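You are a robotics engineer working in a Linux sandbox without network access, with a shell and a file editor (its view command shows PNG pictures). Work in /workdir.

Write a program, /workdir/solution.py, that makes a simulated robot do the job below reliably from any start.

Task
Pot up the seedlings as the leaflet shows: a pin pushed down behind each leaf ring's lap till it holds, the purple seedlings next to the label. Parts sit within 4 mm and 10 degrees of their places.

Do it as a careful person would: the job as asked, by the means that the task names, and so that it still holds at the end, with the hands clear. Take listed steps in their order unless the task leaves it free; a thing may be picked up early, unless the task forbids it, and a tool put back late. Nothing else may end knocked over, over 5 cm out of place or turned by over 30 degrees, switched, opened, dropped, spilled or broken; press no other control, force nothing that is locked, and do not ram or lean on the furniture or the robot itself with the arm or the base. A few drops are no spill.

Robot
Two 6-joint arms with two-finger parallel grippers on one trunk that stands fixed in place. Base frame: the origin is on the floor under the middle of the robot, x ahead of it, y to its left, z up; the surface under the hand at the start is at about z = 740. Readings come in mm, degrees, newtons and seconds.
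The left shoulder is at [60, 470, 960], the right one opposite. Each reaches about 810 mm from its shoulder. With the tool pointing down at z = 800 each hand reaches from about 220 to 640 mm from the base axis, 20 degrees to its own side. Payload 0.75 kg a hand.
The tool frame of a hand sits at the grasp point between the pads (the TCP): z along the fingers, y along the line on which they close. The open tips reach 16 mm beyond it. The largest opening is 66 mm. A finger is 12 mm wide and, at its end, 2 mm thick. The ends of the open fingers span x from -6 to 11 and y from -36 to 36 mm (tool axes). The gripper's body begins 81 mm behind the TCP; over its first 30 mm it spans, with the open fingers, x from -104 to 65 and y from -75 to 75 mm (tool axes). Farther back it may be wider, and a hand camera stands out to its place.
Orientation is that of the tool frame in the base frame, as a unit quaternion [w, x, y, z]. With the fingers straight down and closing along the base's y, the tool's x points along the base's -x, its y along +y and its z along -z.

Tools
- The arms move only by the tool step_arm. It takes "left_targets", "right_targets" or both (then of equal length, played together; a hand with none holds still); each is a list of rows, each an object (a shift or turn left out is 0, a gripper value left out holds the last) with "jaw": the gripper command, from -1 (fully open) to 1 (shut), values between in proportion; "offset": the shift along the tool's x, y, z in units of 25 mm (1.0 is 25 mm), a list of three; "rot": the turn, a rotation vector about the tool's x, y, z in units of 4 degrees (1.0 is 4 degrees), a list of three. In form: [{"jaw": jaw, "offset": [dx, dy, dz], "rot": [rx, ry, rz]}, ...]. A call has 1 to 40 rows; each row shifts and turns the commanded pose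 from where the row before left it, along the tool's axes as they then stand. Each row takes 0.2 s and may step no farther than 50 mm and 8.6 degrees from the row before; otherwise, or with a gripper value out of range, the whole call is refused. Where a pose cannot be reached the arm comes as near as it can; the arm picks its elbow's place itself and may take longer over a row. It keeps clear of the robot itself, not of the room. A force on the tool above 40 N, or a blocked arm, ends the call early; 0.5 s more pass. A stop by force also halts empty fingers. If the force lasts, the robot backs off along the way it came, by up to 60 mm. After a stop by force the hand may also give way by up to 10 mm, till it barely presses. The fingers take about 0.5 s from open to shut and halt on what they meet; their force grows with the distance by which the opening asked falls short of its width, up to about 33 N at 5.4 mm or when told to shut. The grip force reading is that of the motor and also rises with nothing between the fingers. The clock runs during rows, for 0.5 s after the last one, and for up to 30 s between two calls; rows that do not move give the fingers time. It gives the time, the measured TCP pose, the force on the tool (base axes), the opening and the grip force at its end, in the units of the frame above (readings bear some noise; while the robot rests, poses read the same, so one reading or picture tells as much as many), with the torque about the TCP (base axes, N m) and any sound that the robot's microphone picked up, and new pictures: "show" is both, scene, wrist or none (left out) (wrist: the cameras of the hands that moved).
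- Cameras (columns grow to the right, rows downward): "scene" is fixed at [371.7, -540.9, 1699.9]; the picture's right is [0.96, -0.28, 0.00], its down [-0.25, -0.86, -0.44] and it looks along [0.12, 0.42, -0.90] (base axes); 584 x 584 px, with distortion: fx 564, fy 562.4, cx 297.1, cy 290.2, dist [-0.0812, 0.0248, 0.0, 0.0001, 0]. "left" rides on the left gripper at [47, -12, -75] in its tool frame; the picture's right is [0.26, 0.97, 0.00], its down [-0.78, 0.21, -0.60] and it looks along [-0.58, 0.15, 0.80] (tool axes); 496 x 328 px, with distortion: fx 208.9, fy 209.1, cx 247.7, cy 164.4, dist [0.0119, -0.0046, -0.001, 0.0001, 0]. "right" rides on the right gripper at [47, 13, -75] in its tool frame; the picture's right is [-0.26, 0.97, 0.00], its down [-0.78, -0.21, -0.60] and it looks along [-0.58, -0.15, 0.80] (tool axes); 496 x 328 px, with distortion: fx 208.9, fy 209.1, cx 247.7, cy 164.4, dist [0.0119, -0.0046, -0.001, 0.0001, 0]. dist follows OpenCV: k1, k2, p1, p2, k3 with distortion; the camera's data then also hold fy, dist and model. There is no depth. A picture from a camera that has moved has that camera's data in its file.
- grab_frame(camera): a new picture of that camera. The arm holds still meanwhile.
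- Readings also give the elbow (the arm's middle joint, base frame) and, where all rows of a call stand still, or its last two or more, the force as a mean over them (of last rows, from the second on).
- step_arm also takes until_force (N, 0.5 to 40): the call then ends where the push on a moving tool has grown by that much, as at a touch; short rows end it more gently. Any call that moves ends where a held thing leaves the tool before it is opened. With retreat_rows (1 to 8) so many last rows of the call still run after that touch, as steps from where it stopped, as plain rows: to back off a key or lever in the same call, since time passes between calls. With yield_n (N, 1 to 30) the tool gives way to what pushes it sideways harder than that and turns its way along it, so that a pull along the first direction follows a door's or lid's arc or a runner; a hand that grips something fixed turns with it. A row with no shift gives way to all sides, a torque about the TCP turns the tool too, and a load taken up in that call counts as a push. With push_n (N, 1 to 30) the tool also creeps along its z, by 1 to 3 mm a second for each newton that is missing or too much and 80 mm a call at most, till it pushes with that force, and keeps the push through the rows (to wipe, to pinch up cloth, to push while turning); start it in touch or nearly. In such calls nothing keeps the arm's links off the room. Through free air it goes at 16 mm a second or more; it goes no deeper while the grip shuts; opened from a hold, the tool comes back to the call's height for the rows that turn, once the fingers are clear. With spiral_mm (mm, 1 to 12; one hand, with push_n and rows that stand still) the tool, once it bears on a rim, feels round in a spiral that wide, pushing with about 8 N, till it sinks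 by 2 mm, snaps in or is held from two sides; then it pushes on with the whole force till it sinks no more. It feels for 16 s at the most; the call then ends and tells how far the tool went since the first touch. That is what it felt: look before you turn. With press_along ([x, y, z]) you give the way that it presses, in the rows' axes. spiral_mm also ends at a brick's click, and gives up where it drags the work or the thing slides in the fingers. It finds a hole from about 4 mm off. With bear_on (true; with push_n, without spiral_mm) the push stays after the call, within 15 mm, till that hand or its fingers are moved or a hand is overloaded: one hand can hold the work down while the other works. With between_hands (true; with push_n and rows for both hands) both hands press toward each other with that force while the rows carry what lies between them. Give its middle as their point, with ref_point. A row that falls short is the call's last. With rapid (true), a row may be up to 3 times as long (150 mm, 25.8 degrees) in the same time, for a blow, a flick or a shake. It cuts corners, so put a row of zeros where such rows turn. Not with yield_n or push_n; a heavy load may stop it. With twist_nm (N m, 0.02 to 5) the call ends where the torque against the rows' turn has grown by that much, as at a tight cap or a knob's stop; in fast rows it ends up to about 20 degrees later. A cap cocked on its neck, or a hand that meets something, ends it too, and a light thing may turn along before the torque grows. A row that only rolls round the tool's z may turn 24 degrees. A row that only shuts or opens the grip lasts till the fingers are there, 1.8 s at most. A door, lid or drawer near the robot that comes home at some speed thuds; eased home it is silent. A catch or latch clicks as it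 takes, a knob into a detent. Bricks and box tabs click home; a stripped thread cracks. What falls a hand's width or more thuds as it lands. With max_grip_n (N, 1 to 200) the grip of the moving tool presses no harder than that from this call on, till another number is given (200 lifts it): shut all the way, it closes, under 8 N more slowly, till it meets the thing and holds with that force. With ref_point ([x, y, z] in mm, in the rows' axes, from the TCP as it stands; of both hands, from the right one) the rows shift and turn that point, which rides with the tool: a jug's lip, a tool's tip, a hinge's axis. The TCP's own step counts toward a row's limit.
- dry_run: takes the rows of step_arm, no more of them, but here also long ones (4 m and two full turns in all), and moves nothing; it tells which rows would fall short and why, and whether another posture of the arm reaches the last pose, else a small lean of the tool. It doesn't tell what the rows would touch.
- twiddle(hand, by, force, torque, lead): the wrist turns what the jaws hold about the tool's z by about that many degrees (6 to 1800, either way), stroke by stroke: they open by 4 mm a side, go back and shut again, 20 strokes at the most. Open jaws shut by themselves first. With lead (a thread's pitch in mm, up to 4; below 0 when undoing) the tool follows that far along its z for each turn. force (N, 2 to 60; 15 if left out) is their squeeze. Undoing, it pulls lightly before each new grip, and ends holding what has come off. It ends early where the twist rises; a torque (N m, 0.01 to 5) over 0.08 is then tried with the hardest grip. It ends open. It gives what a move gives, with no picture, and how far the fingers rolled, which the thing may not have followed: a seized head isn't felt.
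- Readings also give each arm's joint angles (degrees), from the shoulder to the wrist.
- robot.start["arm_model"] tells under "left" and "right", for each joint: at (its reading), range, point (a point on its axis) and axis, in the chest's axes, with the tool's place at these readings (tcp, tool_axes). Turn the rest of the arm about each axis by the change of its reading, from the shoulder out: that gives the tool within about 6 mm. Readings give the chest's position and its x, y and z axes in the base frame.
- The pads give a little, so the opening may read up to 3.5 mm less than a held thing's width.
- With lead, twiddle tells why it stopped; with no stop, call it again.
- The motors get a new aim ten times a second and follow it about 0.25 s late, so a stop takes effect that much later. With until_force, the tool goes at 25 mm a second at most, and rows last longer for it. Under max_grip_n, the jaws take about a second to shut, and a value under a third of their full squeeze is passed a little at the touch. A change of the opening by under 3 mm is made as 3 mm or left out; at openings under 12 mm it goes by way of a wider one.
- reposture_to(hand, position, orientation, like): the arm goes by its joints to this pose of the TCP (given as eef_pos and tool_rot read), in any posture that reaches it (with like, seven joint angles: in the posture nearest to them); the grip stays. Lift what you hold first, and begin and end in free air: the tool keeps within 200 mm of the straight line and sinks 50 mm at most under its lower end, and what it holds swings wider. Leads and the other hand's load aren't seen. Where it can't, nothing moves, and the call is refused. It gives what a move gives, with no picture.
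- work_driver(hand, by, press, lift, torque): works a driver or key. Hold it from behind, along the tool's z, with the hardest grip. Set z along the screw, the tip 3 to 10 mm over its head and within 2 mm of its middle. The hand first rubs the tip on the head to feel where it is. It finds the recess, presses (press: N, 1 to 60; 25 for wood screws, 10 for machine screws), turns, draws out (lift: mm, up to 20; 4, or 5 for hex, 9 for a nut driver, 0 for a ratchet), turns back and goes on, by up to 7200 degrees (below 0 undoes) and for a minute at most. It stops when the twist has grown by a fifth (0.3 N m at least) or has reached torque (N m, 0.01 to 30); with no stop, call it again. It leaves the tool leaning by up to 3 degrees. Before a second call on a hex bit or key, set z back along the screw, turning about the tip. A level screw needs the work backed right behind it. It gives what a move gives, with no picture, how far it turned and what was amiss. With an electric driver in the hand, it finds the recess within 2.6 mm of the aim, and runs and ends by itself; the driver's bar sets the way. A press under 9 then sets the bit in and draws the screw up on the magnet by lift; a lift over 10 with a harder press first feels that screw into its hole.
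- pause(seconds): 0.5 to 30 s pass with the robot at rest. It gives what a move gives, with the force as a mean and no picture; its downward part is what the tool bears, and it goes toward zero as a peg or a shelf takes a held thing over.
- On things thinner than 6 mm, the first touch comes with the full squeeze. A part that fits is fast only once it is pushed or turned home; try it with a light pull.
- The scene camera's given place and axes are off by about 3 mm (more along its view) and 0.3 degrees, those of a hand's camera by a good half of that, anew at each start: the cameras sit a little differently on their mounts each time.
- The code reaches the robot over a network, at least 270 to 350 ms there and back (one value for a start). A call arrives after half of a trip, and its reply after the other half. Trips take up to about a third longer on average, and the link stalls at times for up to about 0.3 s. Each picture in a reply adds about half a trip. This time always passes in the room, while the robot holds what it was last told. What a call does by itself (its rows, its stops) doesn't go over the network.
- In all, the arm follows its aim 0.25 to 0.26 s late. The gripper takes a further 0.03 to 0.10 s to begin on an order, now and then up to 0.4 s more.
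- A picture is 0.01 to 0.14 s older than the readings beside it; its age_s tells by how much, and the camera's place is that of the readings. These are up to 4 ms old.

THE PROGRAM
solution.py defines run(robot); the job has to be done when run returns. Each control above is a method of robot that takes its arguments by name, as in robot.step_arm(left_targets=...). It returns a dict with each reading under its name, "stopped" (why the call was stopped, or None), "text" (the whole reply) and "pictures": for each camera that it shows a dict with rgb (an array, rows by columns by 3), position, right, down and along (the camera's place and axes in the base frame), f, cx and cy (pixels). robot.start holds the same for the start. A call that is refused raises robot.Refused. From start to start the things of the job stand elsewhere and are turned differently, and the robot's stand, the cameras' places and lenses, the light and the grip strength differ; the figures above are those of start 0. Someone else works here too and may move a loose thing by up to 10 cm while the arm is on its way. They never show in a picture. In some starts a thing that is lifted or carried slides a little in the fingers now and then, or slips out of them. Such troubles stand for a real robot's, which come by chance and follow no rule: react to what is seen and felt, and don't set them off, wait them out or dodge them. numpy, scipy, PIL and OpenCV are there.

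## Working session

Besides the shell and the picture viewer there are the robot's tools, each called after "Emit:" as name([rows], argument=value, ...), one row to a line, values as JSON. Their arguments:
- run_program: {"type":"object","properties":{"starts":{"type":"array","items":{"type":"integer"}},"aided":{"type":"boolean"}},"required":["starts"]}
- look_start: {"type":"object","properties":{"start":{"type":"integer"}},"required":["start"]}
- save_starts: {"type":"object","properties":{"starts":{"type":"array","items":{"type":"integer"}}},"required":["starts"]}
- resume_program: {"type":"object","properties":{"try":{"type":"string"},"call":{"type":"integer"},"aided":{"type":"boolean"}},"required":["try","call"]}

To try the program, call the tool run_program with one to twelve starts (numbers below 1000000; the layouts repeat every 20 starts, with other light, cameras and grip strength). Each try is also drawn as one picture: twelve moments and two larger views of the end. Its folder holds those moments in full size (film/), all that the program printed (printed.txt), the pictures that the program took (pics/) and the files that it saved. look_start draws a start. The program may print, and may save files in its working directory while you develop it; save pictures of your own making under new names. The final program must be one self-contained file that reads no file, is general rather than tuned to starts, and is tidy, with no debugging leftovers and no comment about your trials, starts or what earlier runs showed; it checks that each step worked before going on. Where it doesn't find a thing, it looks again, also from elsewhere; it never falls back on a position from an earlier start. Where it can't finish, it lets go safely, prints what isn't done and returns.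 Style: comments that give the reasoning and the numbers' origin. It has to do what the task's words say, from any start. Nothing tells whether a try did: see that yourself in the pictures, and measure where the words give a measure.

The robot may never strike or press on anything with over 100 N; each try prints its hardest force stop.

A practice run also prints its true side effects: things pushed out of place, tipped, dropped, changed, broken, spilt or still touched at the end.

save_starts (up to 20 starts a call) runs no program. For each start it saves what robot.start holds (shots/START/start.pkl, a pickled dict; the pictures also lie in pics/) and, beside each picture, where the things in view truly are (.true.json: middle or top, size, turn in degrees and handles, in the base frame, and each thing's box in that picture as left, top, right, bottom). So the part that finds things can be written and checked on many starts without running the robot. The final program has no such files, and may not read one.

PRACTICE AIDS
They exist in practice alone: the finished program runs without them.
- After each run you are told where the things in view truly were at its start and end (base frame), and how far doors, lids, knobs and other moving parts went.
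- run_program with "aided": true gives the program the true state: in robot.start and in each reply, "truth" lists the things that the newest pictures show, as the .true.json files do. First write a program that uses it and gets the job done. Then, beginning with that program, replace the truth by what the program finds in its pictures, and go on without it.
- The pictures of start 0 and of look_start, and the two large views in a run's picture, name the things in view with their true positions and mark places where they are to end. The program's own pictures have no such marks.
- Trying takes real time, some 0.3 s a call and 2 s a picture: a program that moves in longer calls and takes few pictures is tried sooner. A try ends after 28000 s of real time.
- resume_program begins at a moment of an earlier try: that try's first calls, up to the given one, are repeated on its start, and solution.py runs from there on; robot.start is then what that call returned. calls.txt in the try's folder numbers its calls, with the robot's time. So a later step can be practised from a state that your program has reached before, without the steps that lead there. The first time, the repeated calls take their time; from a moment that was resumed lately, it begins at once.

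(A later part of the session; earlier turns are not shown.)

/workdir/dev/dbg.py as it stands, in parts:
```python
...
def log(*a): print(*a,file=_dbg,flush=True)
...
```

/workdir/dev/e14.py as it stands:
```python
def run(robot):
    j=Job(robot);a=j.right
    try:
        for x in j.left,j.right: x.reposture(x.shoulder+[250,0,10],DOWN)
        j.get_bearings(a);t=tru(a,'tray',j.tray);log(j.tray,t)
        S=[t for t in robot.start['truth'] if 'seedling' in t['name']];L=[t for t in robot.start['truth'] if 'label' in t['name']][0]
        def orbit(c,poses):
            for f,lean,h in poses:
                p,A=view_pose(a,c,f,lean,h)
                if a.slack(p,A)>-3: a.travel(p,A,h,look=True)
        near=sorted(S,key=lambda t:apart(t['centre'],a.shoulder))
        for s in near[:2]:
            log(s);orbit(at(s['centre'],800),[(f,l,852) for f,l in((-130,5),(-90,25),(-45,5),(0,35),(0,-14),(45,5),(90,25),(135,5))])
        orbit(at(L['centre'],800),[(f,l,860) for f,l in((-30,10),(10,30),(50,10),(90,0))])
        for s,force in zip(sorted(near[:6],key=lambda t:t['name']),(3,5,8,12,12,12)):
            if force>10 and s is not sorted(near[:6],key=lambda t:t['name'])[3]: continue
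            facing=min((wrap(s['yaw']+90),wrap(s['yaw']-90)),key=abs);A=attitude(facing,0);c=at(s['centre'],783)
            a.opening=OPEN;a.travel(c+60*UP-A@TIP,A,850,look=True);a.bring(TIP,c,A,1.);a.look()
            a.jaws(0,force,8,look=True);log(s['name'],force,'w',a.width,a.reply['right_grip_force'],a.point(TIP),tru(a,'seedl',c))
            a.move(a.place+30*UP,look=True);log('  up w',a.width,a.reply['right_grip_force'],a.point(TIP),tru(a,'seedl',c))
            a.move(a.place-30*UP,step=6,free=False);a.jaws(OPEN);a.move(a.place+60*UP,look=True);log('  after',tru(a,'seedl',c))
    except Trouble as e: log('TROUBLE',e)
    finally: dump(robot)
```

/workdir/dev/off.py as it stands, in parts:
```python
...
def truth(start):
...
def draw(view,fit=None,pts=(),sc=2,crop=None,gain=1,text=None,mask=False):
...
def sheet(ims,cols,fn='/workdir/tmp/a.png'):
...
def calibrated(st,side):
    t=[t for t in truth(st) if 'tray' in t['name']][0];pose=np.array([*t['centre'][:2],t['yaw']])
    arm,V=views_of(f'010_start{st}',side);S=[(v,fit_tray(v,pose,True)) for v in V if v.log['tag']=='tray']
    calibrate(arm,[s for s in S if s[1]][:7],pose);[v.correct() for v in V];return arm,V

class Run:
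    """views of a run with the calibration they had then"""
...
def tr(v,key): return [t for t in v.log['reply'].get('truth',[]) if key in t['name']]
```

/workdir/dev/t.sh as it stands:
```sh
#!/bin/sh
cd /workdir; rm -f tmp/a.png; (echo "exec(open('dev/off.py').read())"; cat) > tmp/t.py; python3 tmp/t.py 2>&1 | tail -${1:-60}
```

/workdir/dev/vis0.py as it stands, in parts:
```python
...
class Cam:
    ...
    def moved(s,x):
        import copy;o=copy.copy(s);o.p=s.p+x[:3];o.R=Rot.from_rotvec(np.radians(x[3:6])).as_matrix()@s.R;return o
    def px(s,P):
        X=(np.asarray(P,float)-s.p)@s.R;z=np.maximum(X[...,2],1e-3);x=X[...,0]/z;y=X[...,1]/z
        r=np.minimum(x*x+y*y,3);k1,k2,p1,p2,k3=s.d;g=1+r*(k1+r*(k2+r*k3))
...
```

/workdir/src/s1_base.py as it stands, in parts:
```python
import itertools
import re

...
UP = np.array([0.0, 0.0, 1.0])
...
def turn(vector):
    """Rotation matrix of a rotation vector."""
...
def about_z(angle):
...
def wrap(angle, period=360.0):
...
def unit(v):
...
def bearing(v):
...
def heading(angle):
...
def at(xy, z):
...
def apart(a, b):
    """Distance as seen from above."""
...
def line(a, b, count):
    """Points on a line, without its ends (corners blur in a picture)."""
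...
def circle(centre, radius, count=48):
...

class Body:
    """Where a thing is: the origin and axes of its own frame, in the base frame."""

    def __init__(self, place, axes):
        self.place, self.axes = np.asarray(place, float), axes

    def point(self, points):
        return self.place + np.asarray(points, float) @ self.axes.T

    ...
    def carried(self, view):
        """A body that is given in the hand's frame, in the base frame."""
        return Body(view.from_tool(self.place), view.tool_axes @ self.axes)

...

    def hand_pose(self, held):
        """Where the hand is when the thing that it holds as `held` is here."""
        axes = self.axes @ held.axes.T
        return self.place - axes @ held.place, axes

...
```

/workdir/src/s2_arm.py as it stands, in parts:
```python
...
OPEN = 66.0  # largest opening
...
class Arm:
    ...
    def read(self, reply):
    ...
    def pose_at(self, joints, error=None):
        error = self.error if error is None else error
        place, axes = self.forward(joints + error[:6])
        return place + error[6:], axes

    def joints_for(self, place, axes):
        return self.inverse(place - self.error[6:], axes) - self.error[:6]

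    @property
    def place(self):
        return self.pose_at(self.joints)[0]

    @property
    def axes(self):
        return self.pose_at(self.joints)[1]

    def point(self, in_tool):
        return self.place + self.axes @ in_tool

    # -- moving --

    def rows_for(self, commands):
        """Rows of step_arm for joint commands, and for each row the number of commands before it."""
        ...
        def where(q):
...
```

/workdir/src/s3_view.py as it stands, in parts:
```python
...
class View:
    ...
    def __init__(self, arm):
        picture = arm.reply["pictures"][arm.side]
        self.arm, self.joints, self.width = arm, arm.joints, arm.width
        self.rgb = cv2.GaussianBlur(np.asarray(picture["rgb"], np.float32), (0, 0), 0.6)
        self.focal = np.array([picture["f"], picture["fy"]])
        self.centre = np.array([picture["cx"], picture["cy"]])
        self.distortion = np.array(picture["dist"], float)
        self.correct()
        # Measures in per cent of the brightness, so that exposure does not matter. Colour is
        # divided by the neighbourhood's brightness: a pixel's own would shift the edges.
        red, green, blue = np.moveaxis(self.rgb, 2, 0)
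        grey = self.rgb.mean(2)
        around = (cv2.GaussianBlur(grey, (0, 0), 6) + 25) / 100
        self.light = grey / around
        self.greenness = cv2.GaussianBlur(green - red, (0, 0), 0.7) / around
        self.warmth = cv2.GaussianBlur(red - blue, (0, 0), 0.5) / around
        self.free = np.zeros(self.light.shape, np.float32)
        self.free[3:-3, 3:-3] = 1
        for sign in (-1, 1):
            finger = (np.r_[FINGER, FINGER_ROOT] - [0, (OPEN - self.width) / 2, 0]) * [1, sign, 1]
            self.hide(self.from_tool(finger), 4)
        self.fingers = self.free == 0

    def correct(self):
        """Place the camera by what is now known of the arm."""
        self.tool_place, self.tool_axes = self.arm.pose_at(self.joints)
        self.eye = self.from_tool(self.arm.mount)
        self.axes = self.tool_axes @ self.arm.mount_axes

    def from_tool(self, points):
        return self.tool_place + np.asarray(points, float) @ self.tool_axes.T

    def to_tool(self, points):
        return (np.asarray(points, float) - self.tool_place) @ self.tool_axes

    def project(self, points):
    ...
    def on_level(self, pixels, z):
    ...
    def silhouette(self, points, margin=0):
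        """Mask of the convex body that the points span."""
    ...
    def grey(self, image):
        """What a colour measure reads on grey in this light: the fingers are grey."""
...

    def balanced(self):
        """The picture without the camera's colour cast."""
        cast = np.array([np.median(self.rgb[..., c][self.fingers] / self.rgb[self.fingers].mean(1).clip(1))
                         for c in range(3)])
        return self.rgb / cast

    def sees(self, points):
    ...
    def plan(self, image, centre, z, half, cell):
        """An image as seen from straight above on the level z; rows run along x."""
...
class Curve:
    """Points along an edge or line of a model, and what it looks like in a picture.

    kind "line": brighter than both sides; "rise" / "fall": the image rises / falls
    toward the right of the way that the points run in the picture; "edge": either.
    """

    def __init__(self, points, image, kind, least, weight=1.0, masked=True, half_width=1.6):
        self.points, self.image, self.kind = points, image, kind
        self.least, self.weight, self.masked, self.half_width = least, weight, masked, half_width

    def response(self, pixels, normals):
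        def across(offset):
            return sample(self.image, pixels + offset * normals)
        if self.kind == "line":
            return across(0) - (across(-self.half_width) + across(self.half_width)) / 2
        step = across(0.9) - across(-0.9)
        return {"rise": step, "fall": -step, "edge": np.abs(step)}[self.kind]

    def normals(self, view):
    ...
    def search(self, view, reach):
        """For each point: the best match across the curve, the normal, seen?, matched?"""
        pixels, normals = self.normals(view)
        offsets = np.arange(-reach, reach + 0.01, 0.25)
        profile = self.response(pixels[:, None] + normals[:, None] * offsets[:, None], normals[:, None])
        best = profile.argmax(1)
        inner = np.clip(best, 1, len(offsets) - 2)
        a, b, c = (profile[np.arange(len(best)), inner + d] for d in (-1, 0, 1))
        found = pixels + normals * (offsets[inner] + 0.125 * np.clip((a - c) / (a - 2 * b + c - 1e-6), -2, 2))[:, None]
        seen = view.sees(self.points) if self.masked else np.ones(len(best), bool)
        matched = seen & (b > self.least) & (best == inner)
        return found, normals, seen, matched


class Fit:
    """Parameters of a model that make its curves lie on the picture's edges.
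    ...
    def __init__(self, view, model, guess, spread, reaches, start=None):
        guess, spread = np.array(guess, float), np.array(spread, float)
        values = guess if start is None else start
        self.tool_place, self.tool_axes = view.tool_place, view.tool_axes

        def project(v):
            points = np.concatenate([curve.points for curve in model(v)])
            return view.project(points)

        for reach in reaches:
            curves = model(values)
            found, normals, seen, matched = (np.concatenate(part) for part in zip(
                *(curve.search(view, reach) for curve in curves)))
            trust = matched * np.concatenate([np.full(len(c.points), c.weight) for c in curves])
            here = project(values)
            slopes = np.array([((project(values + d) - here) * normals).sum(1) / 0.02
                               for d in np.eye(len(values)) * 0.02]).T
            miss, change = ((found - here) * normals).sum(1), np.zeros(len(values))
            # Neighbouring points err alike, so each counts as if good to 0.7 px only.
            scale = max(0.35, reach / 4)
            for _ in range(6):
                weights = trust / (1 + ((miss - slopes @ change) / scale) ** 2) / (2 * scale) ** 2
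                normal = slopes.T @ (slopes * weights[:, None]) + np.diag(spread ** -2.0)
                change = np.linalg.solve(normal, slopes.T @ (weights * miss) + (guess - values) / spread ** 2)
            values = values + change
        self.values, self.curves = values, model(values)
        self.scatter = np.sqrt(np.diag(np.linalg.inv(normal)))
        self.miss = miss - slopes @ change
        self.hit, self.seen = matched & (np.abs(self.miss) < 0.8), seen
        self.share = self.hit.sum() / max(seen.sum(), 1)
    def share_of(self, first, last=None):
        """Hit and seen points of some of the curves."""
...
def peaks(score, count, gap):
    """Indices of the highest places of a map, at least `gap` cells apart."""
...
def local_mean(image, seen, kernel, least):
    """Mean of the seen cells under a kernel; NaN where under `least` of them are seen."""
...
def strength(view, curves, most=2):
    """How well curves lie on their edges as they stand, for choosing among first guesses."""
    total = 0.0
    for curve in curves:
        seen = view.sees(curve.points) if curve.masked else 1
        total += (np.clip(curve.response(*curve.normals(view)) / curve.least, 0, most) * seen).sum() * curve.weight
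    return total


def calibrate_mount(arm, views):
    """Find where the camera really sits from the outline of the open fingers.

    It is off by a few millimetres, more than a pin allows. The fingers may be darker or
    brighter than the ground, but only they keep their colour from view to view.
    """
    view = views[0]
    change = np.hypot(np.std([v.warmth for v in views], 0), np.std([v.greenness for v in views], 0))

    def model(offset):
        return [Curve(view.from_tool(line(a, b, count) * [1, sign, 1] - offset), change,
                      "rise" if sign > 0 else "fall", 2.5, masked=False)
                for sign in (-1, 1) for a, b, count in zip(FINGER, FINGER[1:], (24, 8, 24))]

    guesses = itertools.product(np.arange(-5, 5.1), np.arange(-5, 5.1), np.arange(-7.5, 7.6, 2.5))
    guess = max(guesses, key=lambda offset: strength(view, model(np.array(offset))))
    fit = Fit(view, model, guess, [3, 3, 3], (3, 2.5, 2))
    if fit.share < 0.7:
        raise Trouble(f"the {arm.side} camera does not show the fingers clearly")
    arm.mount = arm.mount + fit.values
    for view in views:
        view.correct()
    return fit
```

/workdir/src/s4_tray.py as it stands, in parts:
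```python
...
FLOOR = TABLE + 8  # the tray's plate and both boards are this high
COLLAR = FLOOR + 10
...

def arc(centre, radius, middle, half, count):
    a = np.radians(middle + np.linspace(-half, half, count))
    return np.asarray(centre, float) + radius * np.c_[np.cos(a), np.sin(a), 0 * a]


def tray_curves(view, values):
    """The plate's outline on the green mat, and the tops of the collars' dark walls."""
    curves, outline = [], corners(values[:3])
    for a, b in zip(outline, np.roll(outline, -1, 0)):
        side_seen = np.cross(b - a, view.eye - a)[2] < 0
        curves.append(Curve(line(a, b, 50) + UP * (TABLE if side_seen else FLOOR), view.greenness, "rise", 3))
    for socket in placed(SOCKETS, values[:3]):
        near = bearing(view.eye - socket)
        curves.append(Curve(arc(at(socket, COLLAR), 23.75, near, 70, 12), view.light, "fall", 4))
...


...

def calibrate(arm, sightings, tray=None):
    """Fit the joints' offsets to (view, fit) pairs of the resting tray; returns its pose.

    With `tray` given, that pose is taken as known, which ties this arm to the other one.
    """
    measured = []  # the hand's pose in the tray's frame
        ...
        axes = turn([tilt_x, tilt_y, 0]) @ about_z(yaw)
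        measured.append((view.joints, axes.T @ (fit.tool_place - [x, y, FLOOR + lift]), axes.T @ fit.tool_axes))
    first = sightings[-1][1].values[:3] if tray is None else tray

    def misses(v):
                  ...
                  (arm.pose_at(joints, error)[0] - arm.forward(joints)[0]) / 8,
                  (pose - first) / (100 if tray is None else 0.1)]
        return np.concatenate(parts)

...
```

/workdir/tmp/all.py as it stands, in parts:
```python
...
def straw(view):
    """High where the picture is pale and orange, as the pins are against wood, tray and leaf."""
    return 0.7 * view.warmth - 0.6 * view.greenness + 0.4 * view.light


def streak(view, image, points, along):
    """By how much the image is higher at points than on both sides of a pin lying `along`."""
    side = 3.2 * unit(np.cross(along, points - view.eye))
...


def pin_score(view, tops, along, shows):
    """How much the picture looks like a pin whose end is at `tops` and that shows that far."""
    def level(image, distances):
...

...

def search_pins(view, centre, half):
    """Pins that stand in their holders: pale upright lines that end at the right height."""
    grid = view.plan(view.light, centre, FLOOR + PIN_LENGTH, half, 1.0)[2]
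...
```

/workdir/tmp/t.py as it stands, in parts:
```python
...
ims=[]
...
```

View /workdir/tmp/a.png

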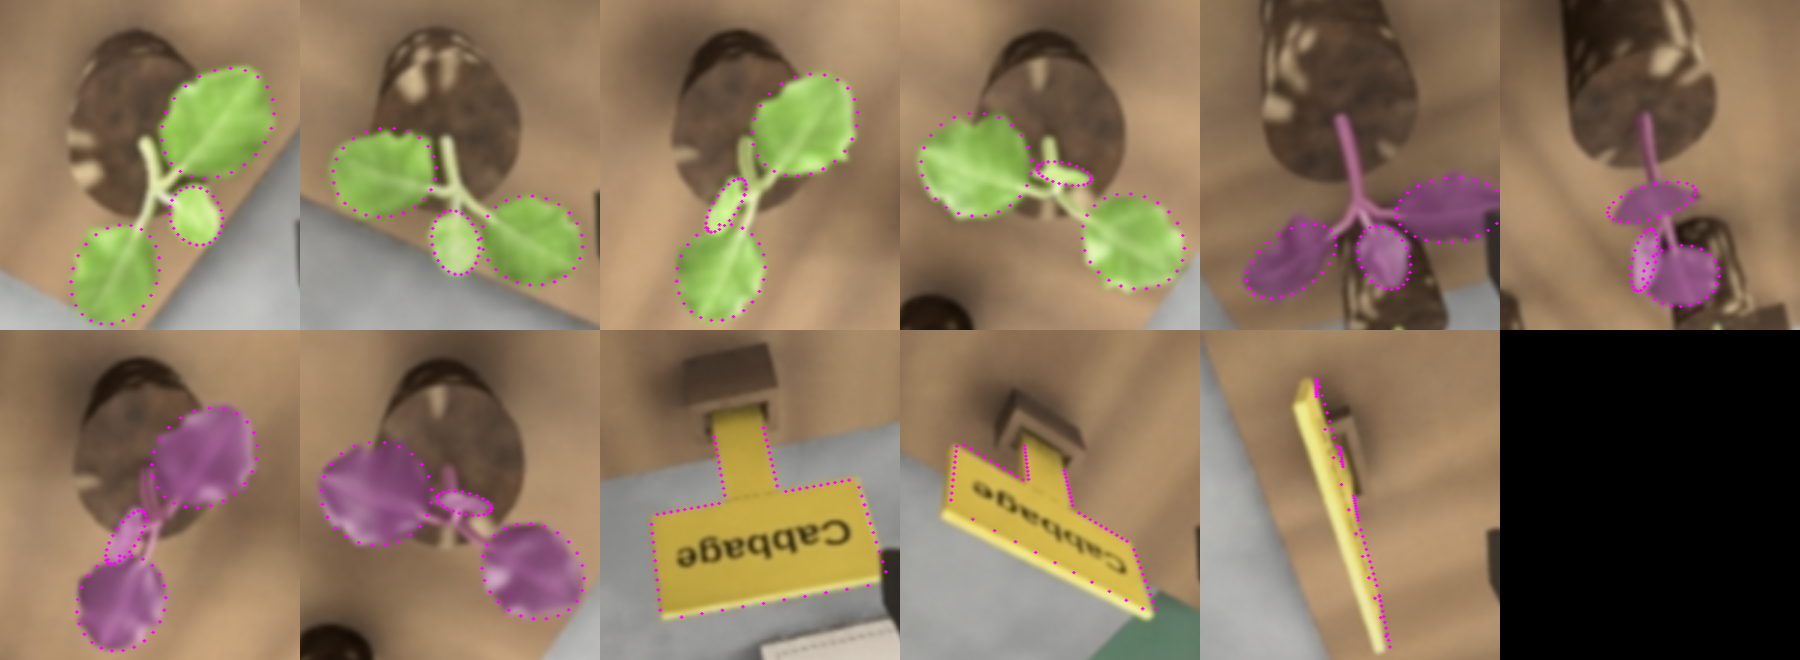

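```bash
cd /workdir && cp -r src tmp/src_ctx4a && python3 - <<'E'
s=open('src/s1_base.py').read()
s=s.replace("import itertools\n","import copy\nimport itertools\n")
a=s.index("    def point(self, points):");b=s.index("    def hand_pose(")
s=s[:a]+'''    def put(self, place, axes):
        """The same thing somewhere else."""
        other = copy.copy(self)
        other.place, other.axes = np.asarray(place, float), axes
        return other

    def point(self, points):
        return self.place + np.asarray(points, float) @ self.axes.T

    def local(self, points):
        return (np.asarray(points, float) - self.place) @ self.axes

    def moved(self, values):
        """Shifted by three values and turned about its origin by three more."""
        return self.put(self.place + values[:3], turn([values[3], values[4], 0]) @ about_z(values[5]) @ self.axes)

    def raised(self, by):
        return self.put(self.place + by * UP, self.axes)

    def upright(self, twist=0.0):
        return self.put(self.place, about_z(self.yaw + twist))

    def within(self, frame):
        """The same body in the frame of another one."""
        return self.put(frame.local(self.place), frame.axes.T @ self.axes)

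    def carried(self, frame):
        """A body that is given in the frame of another one, in the base frame."""
        return self.put(frame.point(self.place), frame.axes @ self.axes)

'''+s[b:]
s=s.replace('''class Body:''','''def arc(centre, radius, middle, half, count):
    a = np.radians(middle + np.linspace(-half, half, count))
    return np.asarray(centre, float) + radius * np.c_[np.cos(a), np.sin(a), 0 * a]


class Body:''')
open('src/s1_base.py','w').write(s)

s=open('src/s2_arm.py').read()
s=s.replace('''    def point(self, in_tool):
        return self.place + self.axes @ in_tool
''','''    @property
    def tool(self):
        return Body(*self.pose_at(self.joints))

    def point(self, in_tool):
        return self.tool.point(in_tool)
''')
open('src/s2_arm.py','w').write(s)

s=open('src/s3_view.py').read()
s=s.replace('''        self.tool_place, self.tool_axes = self.arm.pose_at(self.joints)
        self.eye = self.from_tool(self.arm.mount)
        self.axes = self.tool_axes @ self.arm.mount_axes

    def from_tool(self, points):
        return self.tool_place + np.asarray(points, float) @ self.tool_axes.T

    def to_tool(self, points):
        return (np.asarray(points, float) - self.tool_place) @ self.tool_axes
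''','''        self.tool = Body(*self.arm.pose_at(self.joints))
        self.eye, self.axes = self.tool.point(self.arm.mount), self.tool.axes @ self.arm.mount_axes
''')
s=s.replace("self.from_tool(","self.tool.point(").replace("view.from_tool(","view.tool.point(")
s=s.replace("self.tool_place, self.tool_axes = view.tool_place, view.tool_axes","self.tool = view.tool")
s=s.replace("        around = (cv2","        self.around = around = (cv2")
s=s.replace('''    def balanced(self):''','''    def tint(self, colour):
        """High where the picture has the colour of green leaves, purple leaves or the yellow label."""
        red, green, blue = np.moveaxis(self.balanced(), 2, 0)
        return {"green": np.minimum(green - red, red - blue), "purple": np.minimum(red, blue) - green,
                "yellow": np.minimum(red, green) - blue}[colour] / self.around

    def balanced(self):''')
a=s.index("    def __init__(self, points, image, kind");b=s.index("    def response(")
s=s[:a]+'''    def __init__(self, points, image, kind, least, free=None):
        self.points, self.image, self.kind, self.least, self.free = points, image, kind, least, free

    def seen(self, view):
        return view.read(view.free if self.free is None else self.free, self.points) > 0.99

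'''+s[b:]
s=s.replace("(across(-self.half_width) + across(self.half_width)) / 2","(across(-1.6) + across(1.6)) / 2")
s=s.replace("        seen = view.sees(self.points) if self.masked else np.ones(len(best), bool)\n","        seen = self.seen(view)\n")
s=s.replace("            trust = matched * np.concatenate([np.full(len(c.points), c.weight) for c in curves])\n","").replace("weights = trust /","weights = matched /")
s=s.replace('''    total = 0.0
    for curve in curves:
        seen = view.sees(curve.points) if curve.masked else 1
        total += (np.clip(curve.response(*curve.normals(view)) / curve.least, 0, most) * seen).sum() * curve.weight
    return total
''','''    return sum(np.clip(c.response(*c.normals(view)) / c.least, 0, most) @ c.seen(view) for c in curves)
''')
s=s.replace('"rise" if sign > 0 else "fall", 2.5, masked=False)','"rise" if sign > 0 else "fall", 2.5, everywhere)')
s=s.replace("    view = views[0]\n    change","    view, everywhere = views[0], np.ones_like(views[0].free)\n    change")
s=s.replace('''    toward the right of the way that the points run in the picture; "edge": either.
''','''    toward the right of the way that the points run in the picture. `least` is the contrast
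    that counts, and `free` marks where nothing hides it, if not the view's own mask.
''').replace('''        return {"rise": step, "fall": -step, "edge": np.abs(step)}[self.kind]''','''        return step if self.kind == "rise" else -step''')
open('src/s3_view.py','w').write(s)

s=open('src/s4_tray.py').read()
a=s.index("def arc(");b=s.index("def tray_curves")
s=s[:a]+s[b:]
s=s.replace("fit.tool_place","fit.tool.place").replace("fit.tool_axes","fit.tool.axes")
s=s.replace('''def calibrate(arm, sightings, tray=None):
    """Fit the joints' offsets to (view, fit) pairs of the resting tray; returns its pose.

    With `tray` given, that pose is taken as known, which ties this arm to the other one.
    """''','''def calibrate(arm, sightings):
    """Fit the joints' offsets to (view, fit) pairs of the resting tray. Returns its pose and each view's misfit."""''')
s=s.replace(" if tray is None else tray\n","\n").replace("(pose - first) / (100 if tray is None else 0.1)","(pose - first) / 100")
open('src/s4_tray.py','w').write(s)
E
cat > src/s5_ring.py <<'E'
# ---------------------------------------------------------------------------
# The parts. Each kind knows its shape, how it looks and how it is to be held:
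#   HEIGHT   of its frame's origin above its foot
#   IN_HAND  where that origin is to lie in the tool frame
#   FACINGS  directions in its own frame that the hand may face, the best first
#   OPENING  of the fingers that come down on it; GRIP: the opening and force that hold it
#   CARRY    height of the TCP at which it clears all that can be in its way
# ---------------------------------------------------------------------------
SEAT = COLLAR - 4  # what stands in a collar rests at this height


class Part(Body):
    @property
    def foot(self):
        return self.point([0, 0, -self.HEIGHT])

    @classmethod
    def distinct(cls, found):
        """Drop what was found twice or not at all."""
        parts = []
        for part in filter(None, found):
            if all(apart(part.place, other.place) > 20 for other in parts):
                parts.append(part)
        return parts


class Ring(Part):
    """Its frame lies in the middle of its rim, the lap toward -y."""

    NAME, HEIGHT, RADIUS = "ring", 34.0, 19.0
    IN_HAND = np.array([3.5, 0.0, 0.0])  # the tips reach 15 mm down its wall, and stay above the collar
    FACINGS = (125, 110, 90, 70, 55)  # the fingers beside the lap, which the camera then sees
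    OPENING, GRIP, CARRY = 58.0, (34.8, 4), 838.0  # that is about 1.5 N; squashed by 6 mm, the leaf stays bent
    POCKET = np.array([0.0, -21.2, 0.0])  # middle of the gap behind the lap
    RIM = circle((0, 0, 0), 17.75, 60)  # the pale cut edge of the leaf
    LAP = np.array([(18.2 + 5.1 * np.cos(np.radians(90 * a / 24)) ** 2) * heading(a - 90)
                    for a in np.linspace(-17, 17, 13)])

    def hulls(self):
        return [self.point(np.r_[circle((0, 0, 0), 20, 16), circle((0, 0, -self.HEIGHT), 20, 16), self.LAP])]

    def fit(self, view, spread=(8, 8, 3, 1, 1), reaches=(8, 5, 3), lap_known=False, gripped=False):
        """The ring as the picture shows it, or None. If its lap isn't seen, `sure` is false and the yaw is kept."""
        def shaped(points, values):
            ring, across = self.moved(values), view.tool.axes[:, 1]
            return ring.point(points) - np.outer(points @ ring.axes.T @ across, across) * values[6] / (2 * self.RADIUS)

        def rim(values):
            return [Curve(shaped(self.RIM, values), view.light, "line", 5)]

        def lap(values):
            return [Curve(shaped(self.LAP, values), view.light, "line", 4)]

        # The last value says by how much the fingers squash the ring.
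        squash, doubt = (2 * self.RADIUS - 0.5 - view.width, 1.0) if gripped else (0.0, 0.01)
        fit = Fit(view, rim, np.r_[np.zeros(6), squash], [*spread, 0.01, doubt], reaches)
        if fit.share < 0.7 or fit.seen.sum() < 18:
            return None
        yaws = np.arange(-24, 25, 2) if lap_known else np.arange(-180, 180, 3)
        start = max((np.r_[fit.values[:5], yaw, fit.values[6]] for yaw in yaws), key=lambda v: strength(view, lap(v), 4))
        both = Fit(view, lambda v: rim(v) + lap(v), np.r_[np.zeros(5), start[5], squash], [*spread, 10, doubt],
                   (2, 1.5), start)
        share, seen = both.share_of(1)
        sure = share > 0.75 and seen >= 8
        ring = self.moved((both if sure else fit).values)
        ring.sure, ring.match = sure, both if sure else fit
        return ring

    def fit_held(self, view):
        return self.fit(view, (3, 3, 2, 1.5, 1.5), lap_known=True, gripped=True)

    @classmethod
    def search(cls, view, centre, half, level=FLOOR):
        """Upright rings round a place: a pale circle of the right size with darker green in it."""
        ridge = view.light - cv2.GaussianBlur(view.light, (0, 0), 1.6)
        ridge, seen, grid = view.plan(np.clip(ridge, 0, 8), centre, level + cls.HEIGHT, half, 1.0)
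        leaf = view.plan(view.leaf(), centre, level + cls.HEIGHT, half, 1.0)[0]
        radius = np.hypot(*np.meshgrid(*[np.arange(-22, 23)] * 2))
        score = local_mean(ridge, seen, np.abs(radius - 17.75) < 1.3, 0.6) * local_mean(leaf, seen, radius < 21, 0.5)
        return cls.distinct(cls(grid[index], np.eye(3)).fit(view, (3, 3, 3, 1, 1), (4, 3, 2))
                            for index in peaks(score, 9, 25) if score[index] > 0.25)


E
cat > src/s6_pin.py <<'E'
def straw(view):
    """High where the picture is pale and orange, as the pins are against wood, tray and leaf."""
    return 0.7 * view.warmth - 0.6 * view.greenness + 0.4 * view.light


def streak(view, image, points, along):
    """By how much the image is higher at points than on both sides of a pin lying `along`."""
    side = 3.2 * unit(np.cross(along, points - view.eye))
    return view.read(image, points) - np.maximum(view.read(image, points + side), view.read(image, points - side))


class Pin(Part):
    """Its frame lies at its blunt end, z up along it."""

    NAME, HEIGHT, RADIUS = "pin", 40.0, 1.5
    IN_HAND = np.array([4.0, 0.0, 7.0])  # the pads hold its last 9 mm; 18 stay above the ring
    FACINGS = (165, 150, 135)  # the lap beside it, so the camera sees best where the pocket is narrow
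    OPENING, GRIP, CARRY = 24.0, (0.0, 200), 865.0
    SHOWS = 24.0  # this much of it stands out of its holder
    DEPTH = 23.3  # of its point under the ring's rim when it snaps in
    sure = True

    def hulls(self):
        return [self.point(np.r_[circle((0, 0, 0), 2, 6), circle((0, 0, -self.HEIGHT), 2, 6)])]

    @staticmethod
    def score(view, tops, along, shows):
        """How much the picture looks like a pin whose end is at `tops` and that shows that far."""
        def level(image, distances):
            return np.array([np.tanh(streak(view, image, tops - d * along, along) / 25) * 25 for d in distances])

        image, shaft = straw(view), np.linspace(1, shows - 2, 8)
        score = np.sort(level(image, shaft), 0)[1:].mean(0) - np.maximum(level(image, (-3, -6, -9)), 0).mean(0)
        return np.minimum(score, 3 * level(view.warmth, shaft).mean(0))  # a board's edge is pale, but no warmer

    @classmethod
    def search(cls, view, centre, half, level=FLOOR):
        """Pins that stand in their holders: pale upright lines that end at the right height."""
        grid = view.plan(view.light, centre, level + cls.HEIGHT, half, 1.0)[2]
        # Straight under the camera a pin is only a dot, and far off it is too thin.
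        distance = np.linalg.norm(grid - view.eye, axis=-1)
        usable = view.sees(grid) & view.sees(grid - cls.SHOWS * UP) & (distance < 270)
        usable &= np.linalg.norm((grid - view.eye)[..., :2], axis=-1) > 0.2 * distance
        warm, seen, _ = view.plan(view.warmth - view.grey(view.warmth), centre, level, half, 1.0)
        green = view.plan(view.greenness - view.grey(view.greenness), centre, level, half, 1.0)[0]
        usable &= local_mean((warm > 10) & (green < -3), seen, np.ones((21, 21)), 0.5) > 0.8  # on wood
        score = np.full(usable.shape, np.nan)
        score[usable] = cls.score(view, grid[usable], UP, cls.SHOWS)
        return [cls(grid[index], np.eye(3)) for index in peaks(np.where(score > 11, score, np.nan), 12, 31)]

    def fit(self, view):
        found = self.search(view, self.place, 15)
        return self.put(found[0].place, self.axes) if found else None

    def fit_held(self, view):
        """The pin in the hand, from the outline of its pointed end. None if it is gone.

        One picture can't tell how far it sticks out, so that is taken as it was.
        """
        held, image, everywhere = self.within(view.tool), straw(view), np.ones_like(view.free)

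        def body(values):
            top = held.place + [0, values[2] - held.place[1], 0]
            up = unit(top - [*values[:2], held.foot[2]])
            front = unit(np.cross(held.axes[:, 1], up))
            return held.put(top, np.c_[front, np.cross(up, front), up]).carried(view.tool)

        def outline(values):
            pin, curves = body(values), []
            side = unit(np.cross(pin.axes[:, 2], pin.place - view.eye))
            for sign, kind in (-1, "rise"), (1, "fall"):
                shaft, neck, point = (pin.foot + up * pin.axes[:, 2] + sign * radius * side
                                      for up, radius in ((20, self.RADIUS), (7, self.RADIUS), (0, 0.2)))
                curves += [Curve(line(a, b, 8), image, kind, 8, everywhere) for a, b in ((shaft, neck), (neck, point))]
            return curves

        guesses = [np.array([x, y, y]) for x in held.foot[0] + np.arange(-15, 16) for y in np.arange(-3, 3.1, 0.5)]
        fit = Fit(view, outline, max(guesses, key=lambda v: strength(view, outline(v), 6)), [3, 2, 1], (2, 1.5, 1.5))
        if fit.share < 0.7:
            return None
        pin = body(fit.values)
        pin.match = fit
        return pin


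E
cat > src/s7_plant.py <<'E'
def leaf_outline(centre, half_axes, slopes):
    flat = circle((0, 0, 0), 1, 20)[:, :2] * half_axes
    return centre + np.c_[flat, flat @ slopes]


class Seedling(Part):
    """Its frame lies on top of its plug, the big leaves along y and the small one toward x."""

    NAME, HEIGHT, RADII = "seedling", 40.0, (13.85, 16.6)  # the plug tapers toward its foot
    IN_HAND = np.array([3.5, 0.0, 6.0])  # the tips reach 10 mm down the plug
    FACINGS = (90, -90, 75, 105, -75, -105, 60, 120, -60, -120)  # the fingers pass between the big leaves
    OPENING, GRIP, CARRY = 48.0, (0.0, 6), 892.0  # the soft plug gives by 4 mm at that
    LEAVES = (leaf_outline((0, 15, 34), (8.3, 9), (0, 0.28)), leaf_outline((0, -15, 34.7), (8, 9), (0, -0.34)),
              leaf_outline((5.6, 1.8, 35.2), (3.4, 4.7), (1.5, 0.3)))
    sure = True

    def __init__(self, place, axes, colour):
        super().__init__(place, axes)
        self.colour = colour

    def hulls(self):
        plug = np.r_[circle((0, 0, -self.HEIGHT), self.RADII[0], 16), circle((0, 0, 0), self.RADII[1], 16)]
        return [self.point(plug), self.point(np.concatenate([*self.LEAVES, [[0, 0, 0]]]))]

    def plug_outline(self, eye):
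        """The plug's outline as seen from a place, in its own frame, counterclockwise."""
        (low, high), foot, eye = self.RADII, np.array([0, 0, -self.HEIGHT]), self.local(eye)
        near = bearing(eye)
        half = np.degrees(np.arccos(min((high + (high - low) * eye[2] / self.HEIGHT) / np.hypot(*eye[:2]), 1)))
        top = arc((0, 0, 0), high, near + 180, 175 - half, 30)
        if half < 25:
            return [top]
        bottom = arc(foot, low, near, half, 14)
        return [top, line(top[-1], bottom[0], 6), bottom, line(bottom[-1], top[0], 6)]

    def fit(self, view, spread=(8, 8, 3, 1, 1, 20), reaches=(9, 6, 4, 2.5, 2)):
        """The seedling as the outlines of its big leaves and its plug show it, or None."""
        tint = view.tint(self.colour)
        soil = view.light + 1.5 * view.greenness  # the plug is darker than wood and redder than mat or leaf
        bare = view.free * (cv2.dilate(tint, np.ones((5, 5))) < 10)
        plug = self.plug_outline(view.eye)

        def outline(values):
            seedling = self.moved(values)
            return ([Curve(seedling.point(leaf), tint, "fall", 6) for leaf in self.LEAVES[:2]]
                    + [Curve(seedling.point(points), soil, "rise", 8, bare) for points in plug])

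        fit = Fit(view, outline, np.zeros(6), spread, reaches)
        seedling = self.moved(fit.values)
        seedling.match, (plug_share, plug_seen) = fit, fit.share_of(2, 2 + len(plug))
        leafy = all((view.read(tint, seedling.point((leaf + leaf.mean(0)) / 2)) > 10).mean() > 0.6 for leaf in self.LEAVES[:2])
        return seedling if leafy and fit.share_of(0, 2)[0] > 0.4 and plug_share * plug_seen >= 8 else None

    def fit_held(self, view):
        return self.fit(view, (3, 3, 3, 3, 3, 6))

    def small_leaf(self, view):
        return view.read(view.tint(self.colour), self.point((self.LEAVES[2] + self.LEAVES[2].mean(0)) / 2)).mean()

    @classmethod
    def search(cls, view, centre, half, level=FLOOR):
        """Upright seedlings round a place: two leaves of one colour, 30 mm apart."""
        found, yaws = [], np.arange(0, 180, 10)
        x, y = np.meshgrid(*[np.arange(-15, 16) * 2.0] * 2, indexing="ij")
        for colour in "green", "purple":
            leafy, seen, grid = view.plan((view.tint(colour) > 12).astype(np.float32), centre, level + 74, half, 2.0)
            scores = []
            for c, s, _ in map(heading, yaws):
                off = np.hypot(c * x + s * y, np.abs(c * y - s * x) - 15)
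                scores.append(local_mean(leafy, seen, off < 7, 0.9) - local_mean(leafy, seen, (off > 11) & (off < 15), 0.5))
            for k, i, j in peaks(np.where(np.array(scores) > 0.45, scores, np.nan), 6, (37, 15, 15)):
                seedling = cls(at(grid[i, j], level + cls.HEIGHT), about_z(yaws[k]), colour).fit(view, reaches=(5, 3, 2))
                if seedling:
                    found.append(max(seedling, seedling.upright(180), key=lambda way: way.small_leaf(view)))
        return cls.distinct(found)


class Label(Part):
    """Its frame lies in the middle of its upper edge, x along the plate. Both faces are alike."""

    NAME, HEIGHT = "label", 82.0
    IN_HAND = np.array([3.5, 0.0, -2.0])
    FACINGS = (90, -90)  # held by its edges, so that the hand may lean as far as the reach asks for
    OPENING, GRIP, CARRY = OPEN, (0.0, 6), 930.0
    OUTLINE = np.array([[7, 0, -58], [7, 0, -33], [28, 0, -33], [28, 0, 0], [-28, 0, 0], [-28, 0, -33], [-7, 0, -33],
                        [-7, 0, -58]], float)  # as far as it shows above its holder
    sure = True

    def hulls(self):
        stem = [[x, 0, z] for x in (-7, 7) for z in (-33, -self.HEIGHT)]
        return [self.point([p + [0, y, 0] for p in np.array(piece) for y in (-1, 1)]) for piece in (self.OUTLINE[2:6], stem)]

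    def fit(self, view, spread=(8, 8, 3, 2, 2, 15), reaches=(10, 7, 4, 2.5, 2)):
        tint, eye, edges = view.tint("yellow"), self.local(view.eye), []
        for a, b in zip(self.OUTLINE, self.OUTLINE[1:]):
            # Of an edge that is turned toward the camera, the far face makes the outline.
            far = np.cross([0, 1, 0], b - a) @ (eye - a) > 0
            edges.append(line(a, b, 8) + [0, np.sign(eye[1]) * (-1 if far else 1), 0])

        def outline(values):
            return [Curve(self.moved(values).point(edge), tint, "fall" if eye[1] < 0 else "rise", 8) for edge in edges]

        fit = Fit(view, outline, np.zeros(6), spread, reaches)
        label = self.moved(fit.values)
        label.match = fit
        return label if fit.share > 0.7 and fit.hit.sum() > 24 else None

    def fit_held(self, view):
        return self.fit(view, (3, 3, 3, 6, 6, 3))

    @classmethod
    def search(cls, view, centre, half, level=FLOOR):
        """The upright label: a yellow patch, and the pose near it that covers it best."""
        red, green, blue = np.moveaxis(view.balanced(), 2, 0)
        yellow = (blue < 0.55 * green) & (red > green) & (green > 0.75 * red) & (view.light > 60) & (view.free > 0)
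        _, patches, stats, middles = cv2.connectedComponentsWithStats(yellow.astype(np.uint8))
        found = []
        for index in 1 + np.nonzero(stats[1:, cv2.CC_STAT_AREA] > 120)[0]:
            top = at(view.on_level(middles[index], level + cls.HEIGHT - 21), level + cls.HEIGHT)

            def overlap(label):
                plate, stem = (view.silhouette(hull) for hull in label.hulls())
                return ((plate | stem) & (patches == index)).sum() / ((plate | stem) | (patches == index)).sum()

            if apart(top, centre) < half:
                found.append(max((cls(top, about_z(yaw)) for yaw in range(0, 180, 6)), key=overlap).fit(view))
        return cls.distinct(found)


E
rm src/s9a_rings.py src/s9b_pins.py
python3 - <<'E'
s=open('/workdir/dev/off.py').read()
s=s.replace("calibrate(arm,[s for s in S if s[1]][:7],pose);[v.correct() for v in V];return arm,V","p,_=calibrate(arm,[s for s in S if s[1]][:7]);arm.error[6:8]+=pose[:2]-p[:2];[v.correct() for v in V];return arm,V")
open('/workdir/dev/off.py','w').write(s)
E
dev/t.sh <<'E'
import time
def rep(v,T):
    t0=time.time();S=Seedling.search(v,v.eye+[60,0,0],200);L=Label.search(v,v.eye,300);out=[]
    for s in S+L:
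        t=min(T,key=lambda t:apart(t['centre'],s.place));ok=t['name'].startswith(getattr(s,'colour','yellow'))
        out.append('%s%s%s y%.0f sh%.1f'%('' if ok else 'WRONG ',t['name'][0],(s.place-[*t['centre'][:2],748+s.HEIGHT]).round(0).astype(int),wrap(s.yaw-t['yaw'],360 if s in S else 180),s.match.share))
    vis=sum(v.sees(np.array([at(t['centre'],z) for z in(750,790,822)])).all() for t in T)
    print('%.1fs'%(time.time()-t0),'vis',vis,' | '.join(out))
for st in (10,12,15,3):
    arm,V=calibrated(st,'right');T=[t for t in truth(st) if 'seedling' in t['name'] or 'label' in t['name']];print(st)
    for v in [v for v in V if v.log['tag']=='board'][:3]: rep(v,T)
E
```

```text
10
0.6s vis 6 g[-4 -1 -5] y-2 sh0.7 | g[-2 -2 -5] y-1 sh0.8 | g[-2 -1 -4] y-2 sh0.9 | p[-3 -1 -5] y-1 sh0.9 | p[-4 -2 -4] y-2 sh0.8 | y[-6 -4 -3] y-1 sh1.0
0.6s vis 5 g[-2 -2 -6] y-0 sh0.8 | p[-3  0 -4] y0 sh0.7 | p[ 0 -1 -7] y-1 sh0.8 | y[-4 -3 -4] y1 sh0.9
0.5s vis 4 g[-1  0 -7] y-1 sh0.7 | p[-2 -2 -6] y-1 sh0.8 | p[ 0  1 -6] y-5 sh0.9 | y[-3 -3 -4] y-1 sh1.0
12
0.7s vis 6 g[ 2 -2 -4] y-0 sh0.8 | g[ 2  0 -5] y-0 sh0.9 | g[ 2  0 -4] y-1 sh0.8 | p[ 2 -1 -5] y-0 sh0.8 | p[ 3  0 -5] y-2 sh0.8 | y[-1  1 -2] y-1 sh1.0
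0.7s vis 6 g[ 2  0 -4] y0 sh0.8 | g[ 3 -2 -5] y2 sh0.8 | g[ 3  0 -5] y0 sh0.8 | p[ 2  1 -4] y-2 sh0.8 | p[ 2  0 -5] y0 sh0.7 | y[ 2  1 -4] y1 sh0.9
0.6s vis 4 g[ 3  1 -6] y-2 sh0.6 | p[ 2  0 -4] y-1 sh0.8 | p[ 3  2 -6] y-4 sh0.8 | y[ 0  1 -4] y-1 sh0.9
15
0.6s vis 6 g[-8  2 -4] y-1 sh0.9 | g[-4 -1 -4] y-2 sh0.8 | g[-4  3 -3] y-2 sh0.9 | p[-6  2 -5] y-2 sh0.7 | p[-6 -2 -5] y-3 sh0.7
0.6s vis 6 g[-5 -2 -5] y-2 sh0.9 | g[-9  1 -4] y0 sh0.8 | p[-3  0 -5] y-3 sh0.8 | p[-7  2 -3] y-2 sh0.7
0.6s vis 5 g[-3  1 -6] y-3 sh0.7 | p[-6 -1 -5] y-2 sh0.8 | p[-2  2 -5] y-4 sh0.8 | y[-3 -2 -3] y-1 sh1.0
3
0.6s vis 6 g[ 1 -1 -4] y0 sh0.9 | g[ 2 -1 -5] y-1 sh0.9 | g[ 2  0 -4] y-1 sh0.8 | p[ 1 -1 -4] y-1 sh0.9 | p[ 2 -2 -5] y-1 sh0.8
0.6s vis 6 g[ 2 -1 -5] y-1 sh0.7 | g[ 3 -2 -6] y0 sh0.8 | g[ 1 -2 -5] y1 sh0.8 | p[ 1 -1 -5] y-1 sh0.8 | p[ 4 -1 -7] y-1 sh0.8
0.5s vis 6 g[ 5  0 -6] y-1 sh0.7 | p[ 3  0 -4] y-0 sh0.8 | p[ 5  2 -6] y-4 sh0.8 | y[ 3 -1 -3] y-0 sh0.9
```

```bash
cd /workdir && dev/t.sh <<'E'
R=Run('030_start0')
for a in (28,33,38,43):
    out=[]
    for n in (a,a+1,a+2,a+3):
        v=R[n];T=min(tr(v,'seedl'),key=lambda t:apart(t['centre'],v.tool.place))
        s=Seedling(at(T['centre'],784+(30 if n==a+3 else 0))+[3,-1,0],about_z(-86),T['name'].split()[0]).fit(v,(8,8,10,1,1,20))
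        print(n,s and (s.place,s.within(v.tool).place,round(s.match.share,2),s.match.scatter[:3]),v.tool.place)
E
```

```text
28 (array([ 401.58, -398.18,  783.3 ]), array([ 0.85, -2.28, 76.11]), np.float64(0.72), array([0.32, 0.18, 0.91])) [ 401.95 -395.97  859.42]
29 (array([ 402.05, -398.49,  783.73]), array([-1.19, -1.61, 14.38]), np.float64(0.68), array([0.21, 0.11, 0.35])) [ 400.88 -396.92  798.12]
30 (array([ 404.32, -397.29,  781.89]), array([-2.68, -1.02, 16.33]), np.float64(0.44), array([0.36, 0.22, 0.55])) [ 401.69 -396.43  798.24]
31 None [ 402.07 -396.36  827.81]
33 (array([ 388.55, -238.23,  782.7 ]), array([ 2.14, -0.89, 74.7 ]), np.float64(0.78), array([0.31, 0.17, 0.87])) [ 390.4  -237.22  857.41]
34 (array([ 388.82, -238.21,  783.81]), array([-0.5 , -0.65, 14.64]), np.float64(0.68), array([0.21, 0.1 , 0.34])) [ 388.32 -237.61  798.46]
35 None [ 388.61 -238.52  798.24]
36 None [ 389.11 -237.92  825.82]
38 (array([ 510.23, -309.1 ,  782.99]), array([-3.  ,  0.85, 74.14]), np.float64(0.75), array([0.33, 0.17, 0.89])) [ 507.63 -309.69  857.15]
39 (array([ 510.31, -309.07,  783.99]), array([-1.34, -0.81, 14.54]), np.float64(0.74), array([0.2, 0.1, 0.3])) [ 509.03 -308.35  798.54]
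40 (array([ 511.7 , -309.41,  782.17]), array([-1.78, -1.68, 16.3 ]), np.float64(0.37), array([0.39, 0.25, 0.62])) [ 509.84 -307.88  798.47]
41 (array([ 511.19, -309.09,  812.03]), array([-1.69, -1.88, 16.51]), np.float64(0.41), array([0.41, 0.27, 0.64])) [ 509.45 -307.37  828.56]
43 (array([ 395.27, -318.34,  782.07]), array([ 0.88, -1.63, 76.07]), np.float64(0.77), array([0.32, 0.16, 0.9 ])) [ 395.95 -316.57  858.14]
44 None [ 395.67 -316.04  798.63]
45 None [ 395.35 -316.54  798.61]
46 None [ 395.76 -315.59  828.6 ]
```

```bash
cd /workdir && python3 - <<'E'
s=open('src/s5_ring.py').read()
s=s.replace('''    @classmethod
    def distinct(''','''    def squashed(self, points, view, share):
        """Points of the part in the base frame, when the fingers squash it by that share of its width."""
        across = view.tool.axes[:, 1]
        return self.point(points) - share * np.outer(points @ self.axes.T @ across, across)

    @classmethod
    def distinct(''')
s=s.replace('''            ring, across = self.moved(values), view.tool.axes[:, 1]
            return ring.point(points) - np.outer(points @ ring.axes.T @ across, across) * values[6] / (2 * self.RADIUS)
''','''            return self.moved(values).squashed(points, view, values[6] / (2 * self.RADIUS))
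''')
open('src/s5_ring.py','w').write(s)
s=open('src/s7_plant.py').read()
s=s.replace("reaches=(9, 6, 4, 2.5, 2)):","reaches=(9, 6, 4, 2.5, 2), gripped=False):")
s=s.replace('''        def outline(values):
            seedling = self.moved(values)
            return ([Curve(seedling.point(leaf), tint, "fall", 6) for leaf in self.LEAVES[:2]]
                    + [Curve(seedling.point(points), soil, "rise", 8, bare) for points in plug])

        fit = Fit(view, outline, np.zeros(6), spread, reaches)
''','''        def outline(values):
            shaped = [self.moved(values).squashed(points, view, values[6] / 30) for points in (*self.LEAVES[:2], *plug)]
            return ([Curve(points, tint, "fall", 6) for points in shaped[:2]]
                    + [Curve(points, soil, "rise", 8, bare) for points in shaped[2:]])

        squash, doubt = (30 - view.width, 1.5) if gripped else (0.0, 0.01)
        fit = Fit(view, outline, np.r_[np.zeros(6), squash], [*spread, doubt], reaches)
''').replace("return self.fit(view, (3, 3, 3, 3, 3, 6))","return self.fit(view, (3, 3, 3, 3, 3, 6), gripped=True)")
open('src/s7_plant.py','w').write(s)
E
dev/t.sh <<'E'
R=Run('030_start0');ims=[]
_F=Fit.__init__
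def F(self,*a,**k):
    global last;_F(self,*a,**k);last=self
Fit.__init__=F
for a in (28,33,38,43):
    v=R[a];T=min(tr(v,'seedl'),key=lambda t:apart(t['centre'],v.tool.place))
    s0=Seedling(at(T['centre'],784),about_z(-86),T['name'].split()[0]).fit(v)
    for n in (a+1,a+2):
        v=R[n];s=s0.fit(v) if n==a+1 else s0.fit_held(v)
        print(n,v.width,s and (s.within(v.tool).place,round(s.yaw),round(s.tilt,1)),last.share,last.values)
        ims.append(draw(v,last,sc=2.5,crop=(180,60,310,240),text=n,gain=1.3))
sheet(ims,4)
E
```

```text
29 66.0 (array([-1.23, -1.64, 14.47]), -86, 0.2) 0.7 [ 0.56 -0.33  0.25 -0.2  -0.12  0.    0.  ]
30 27.5 (array([-0.65, -0.26, 13.23]), -85, 2.1) 0.7384615384615385 [ 0.73  1.52  1.62 -2.12 -0.83  0.59  4.51]
34 66.0 (array([-0.52, -0.65, 14.7 ]), -86, 0.2) 0.691358024691358 [ 0.32  0.03  0.93 -0.15 -0.14 -0.17  0.  ]
35 27.3 (array([ 0.27, -0.36, 13.84]), -85, 0.7) 0.75 [-0.16 -0.68  1.57 -0.05 -0.66  0.65  4.69]
39 66.0 (array([-1.32, -0.81, 14.52]), -86, 0.2) 0.7407407407407407 [ 0.1   0.01  0.87 -0.06  0.02  0.16  0.  ]
40 25.3 (array([ 0.03, -0.34, 13.87]), -85, 0.9) 0.75 [-0.38  0.89  1.45 -1.1  -0.09  0.4   6.07]
44 65.3 None 0.675 [ 0.63  0.12  1.24 -0.1  -0.09  0.07  0.  ]
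45 23.8 (array([ 0.9 , -0.32, 13.81]), -85, 1.5) 0.7741935483870968 [-0.71  1.44  2.46 -1.48 -0.96  0.73  7.73]
```

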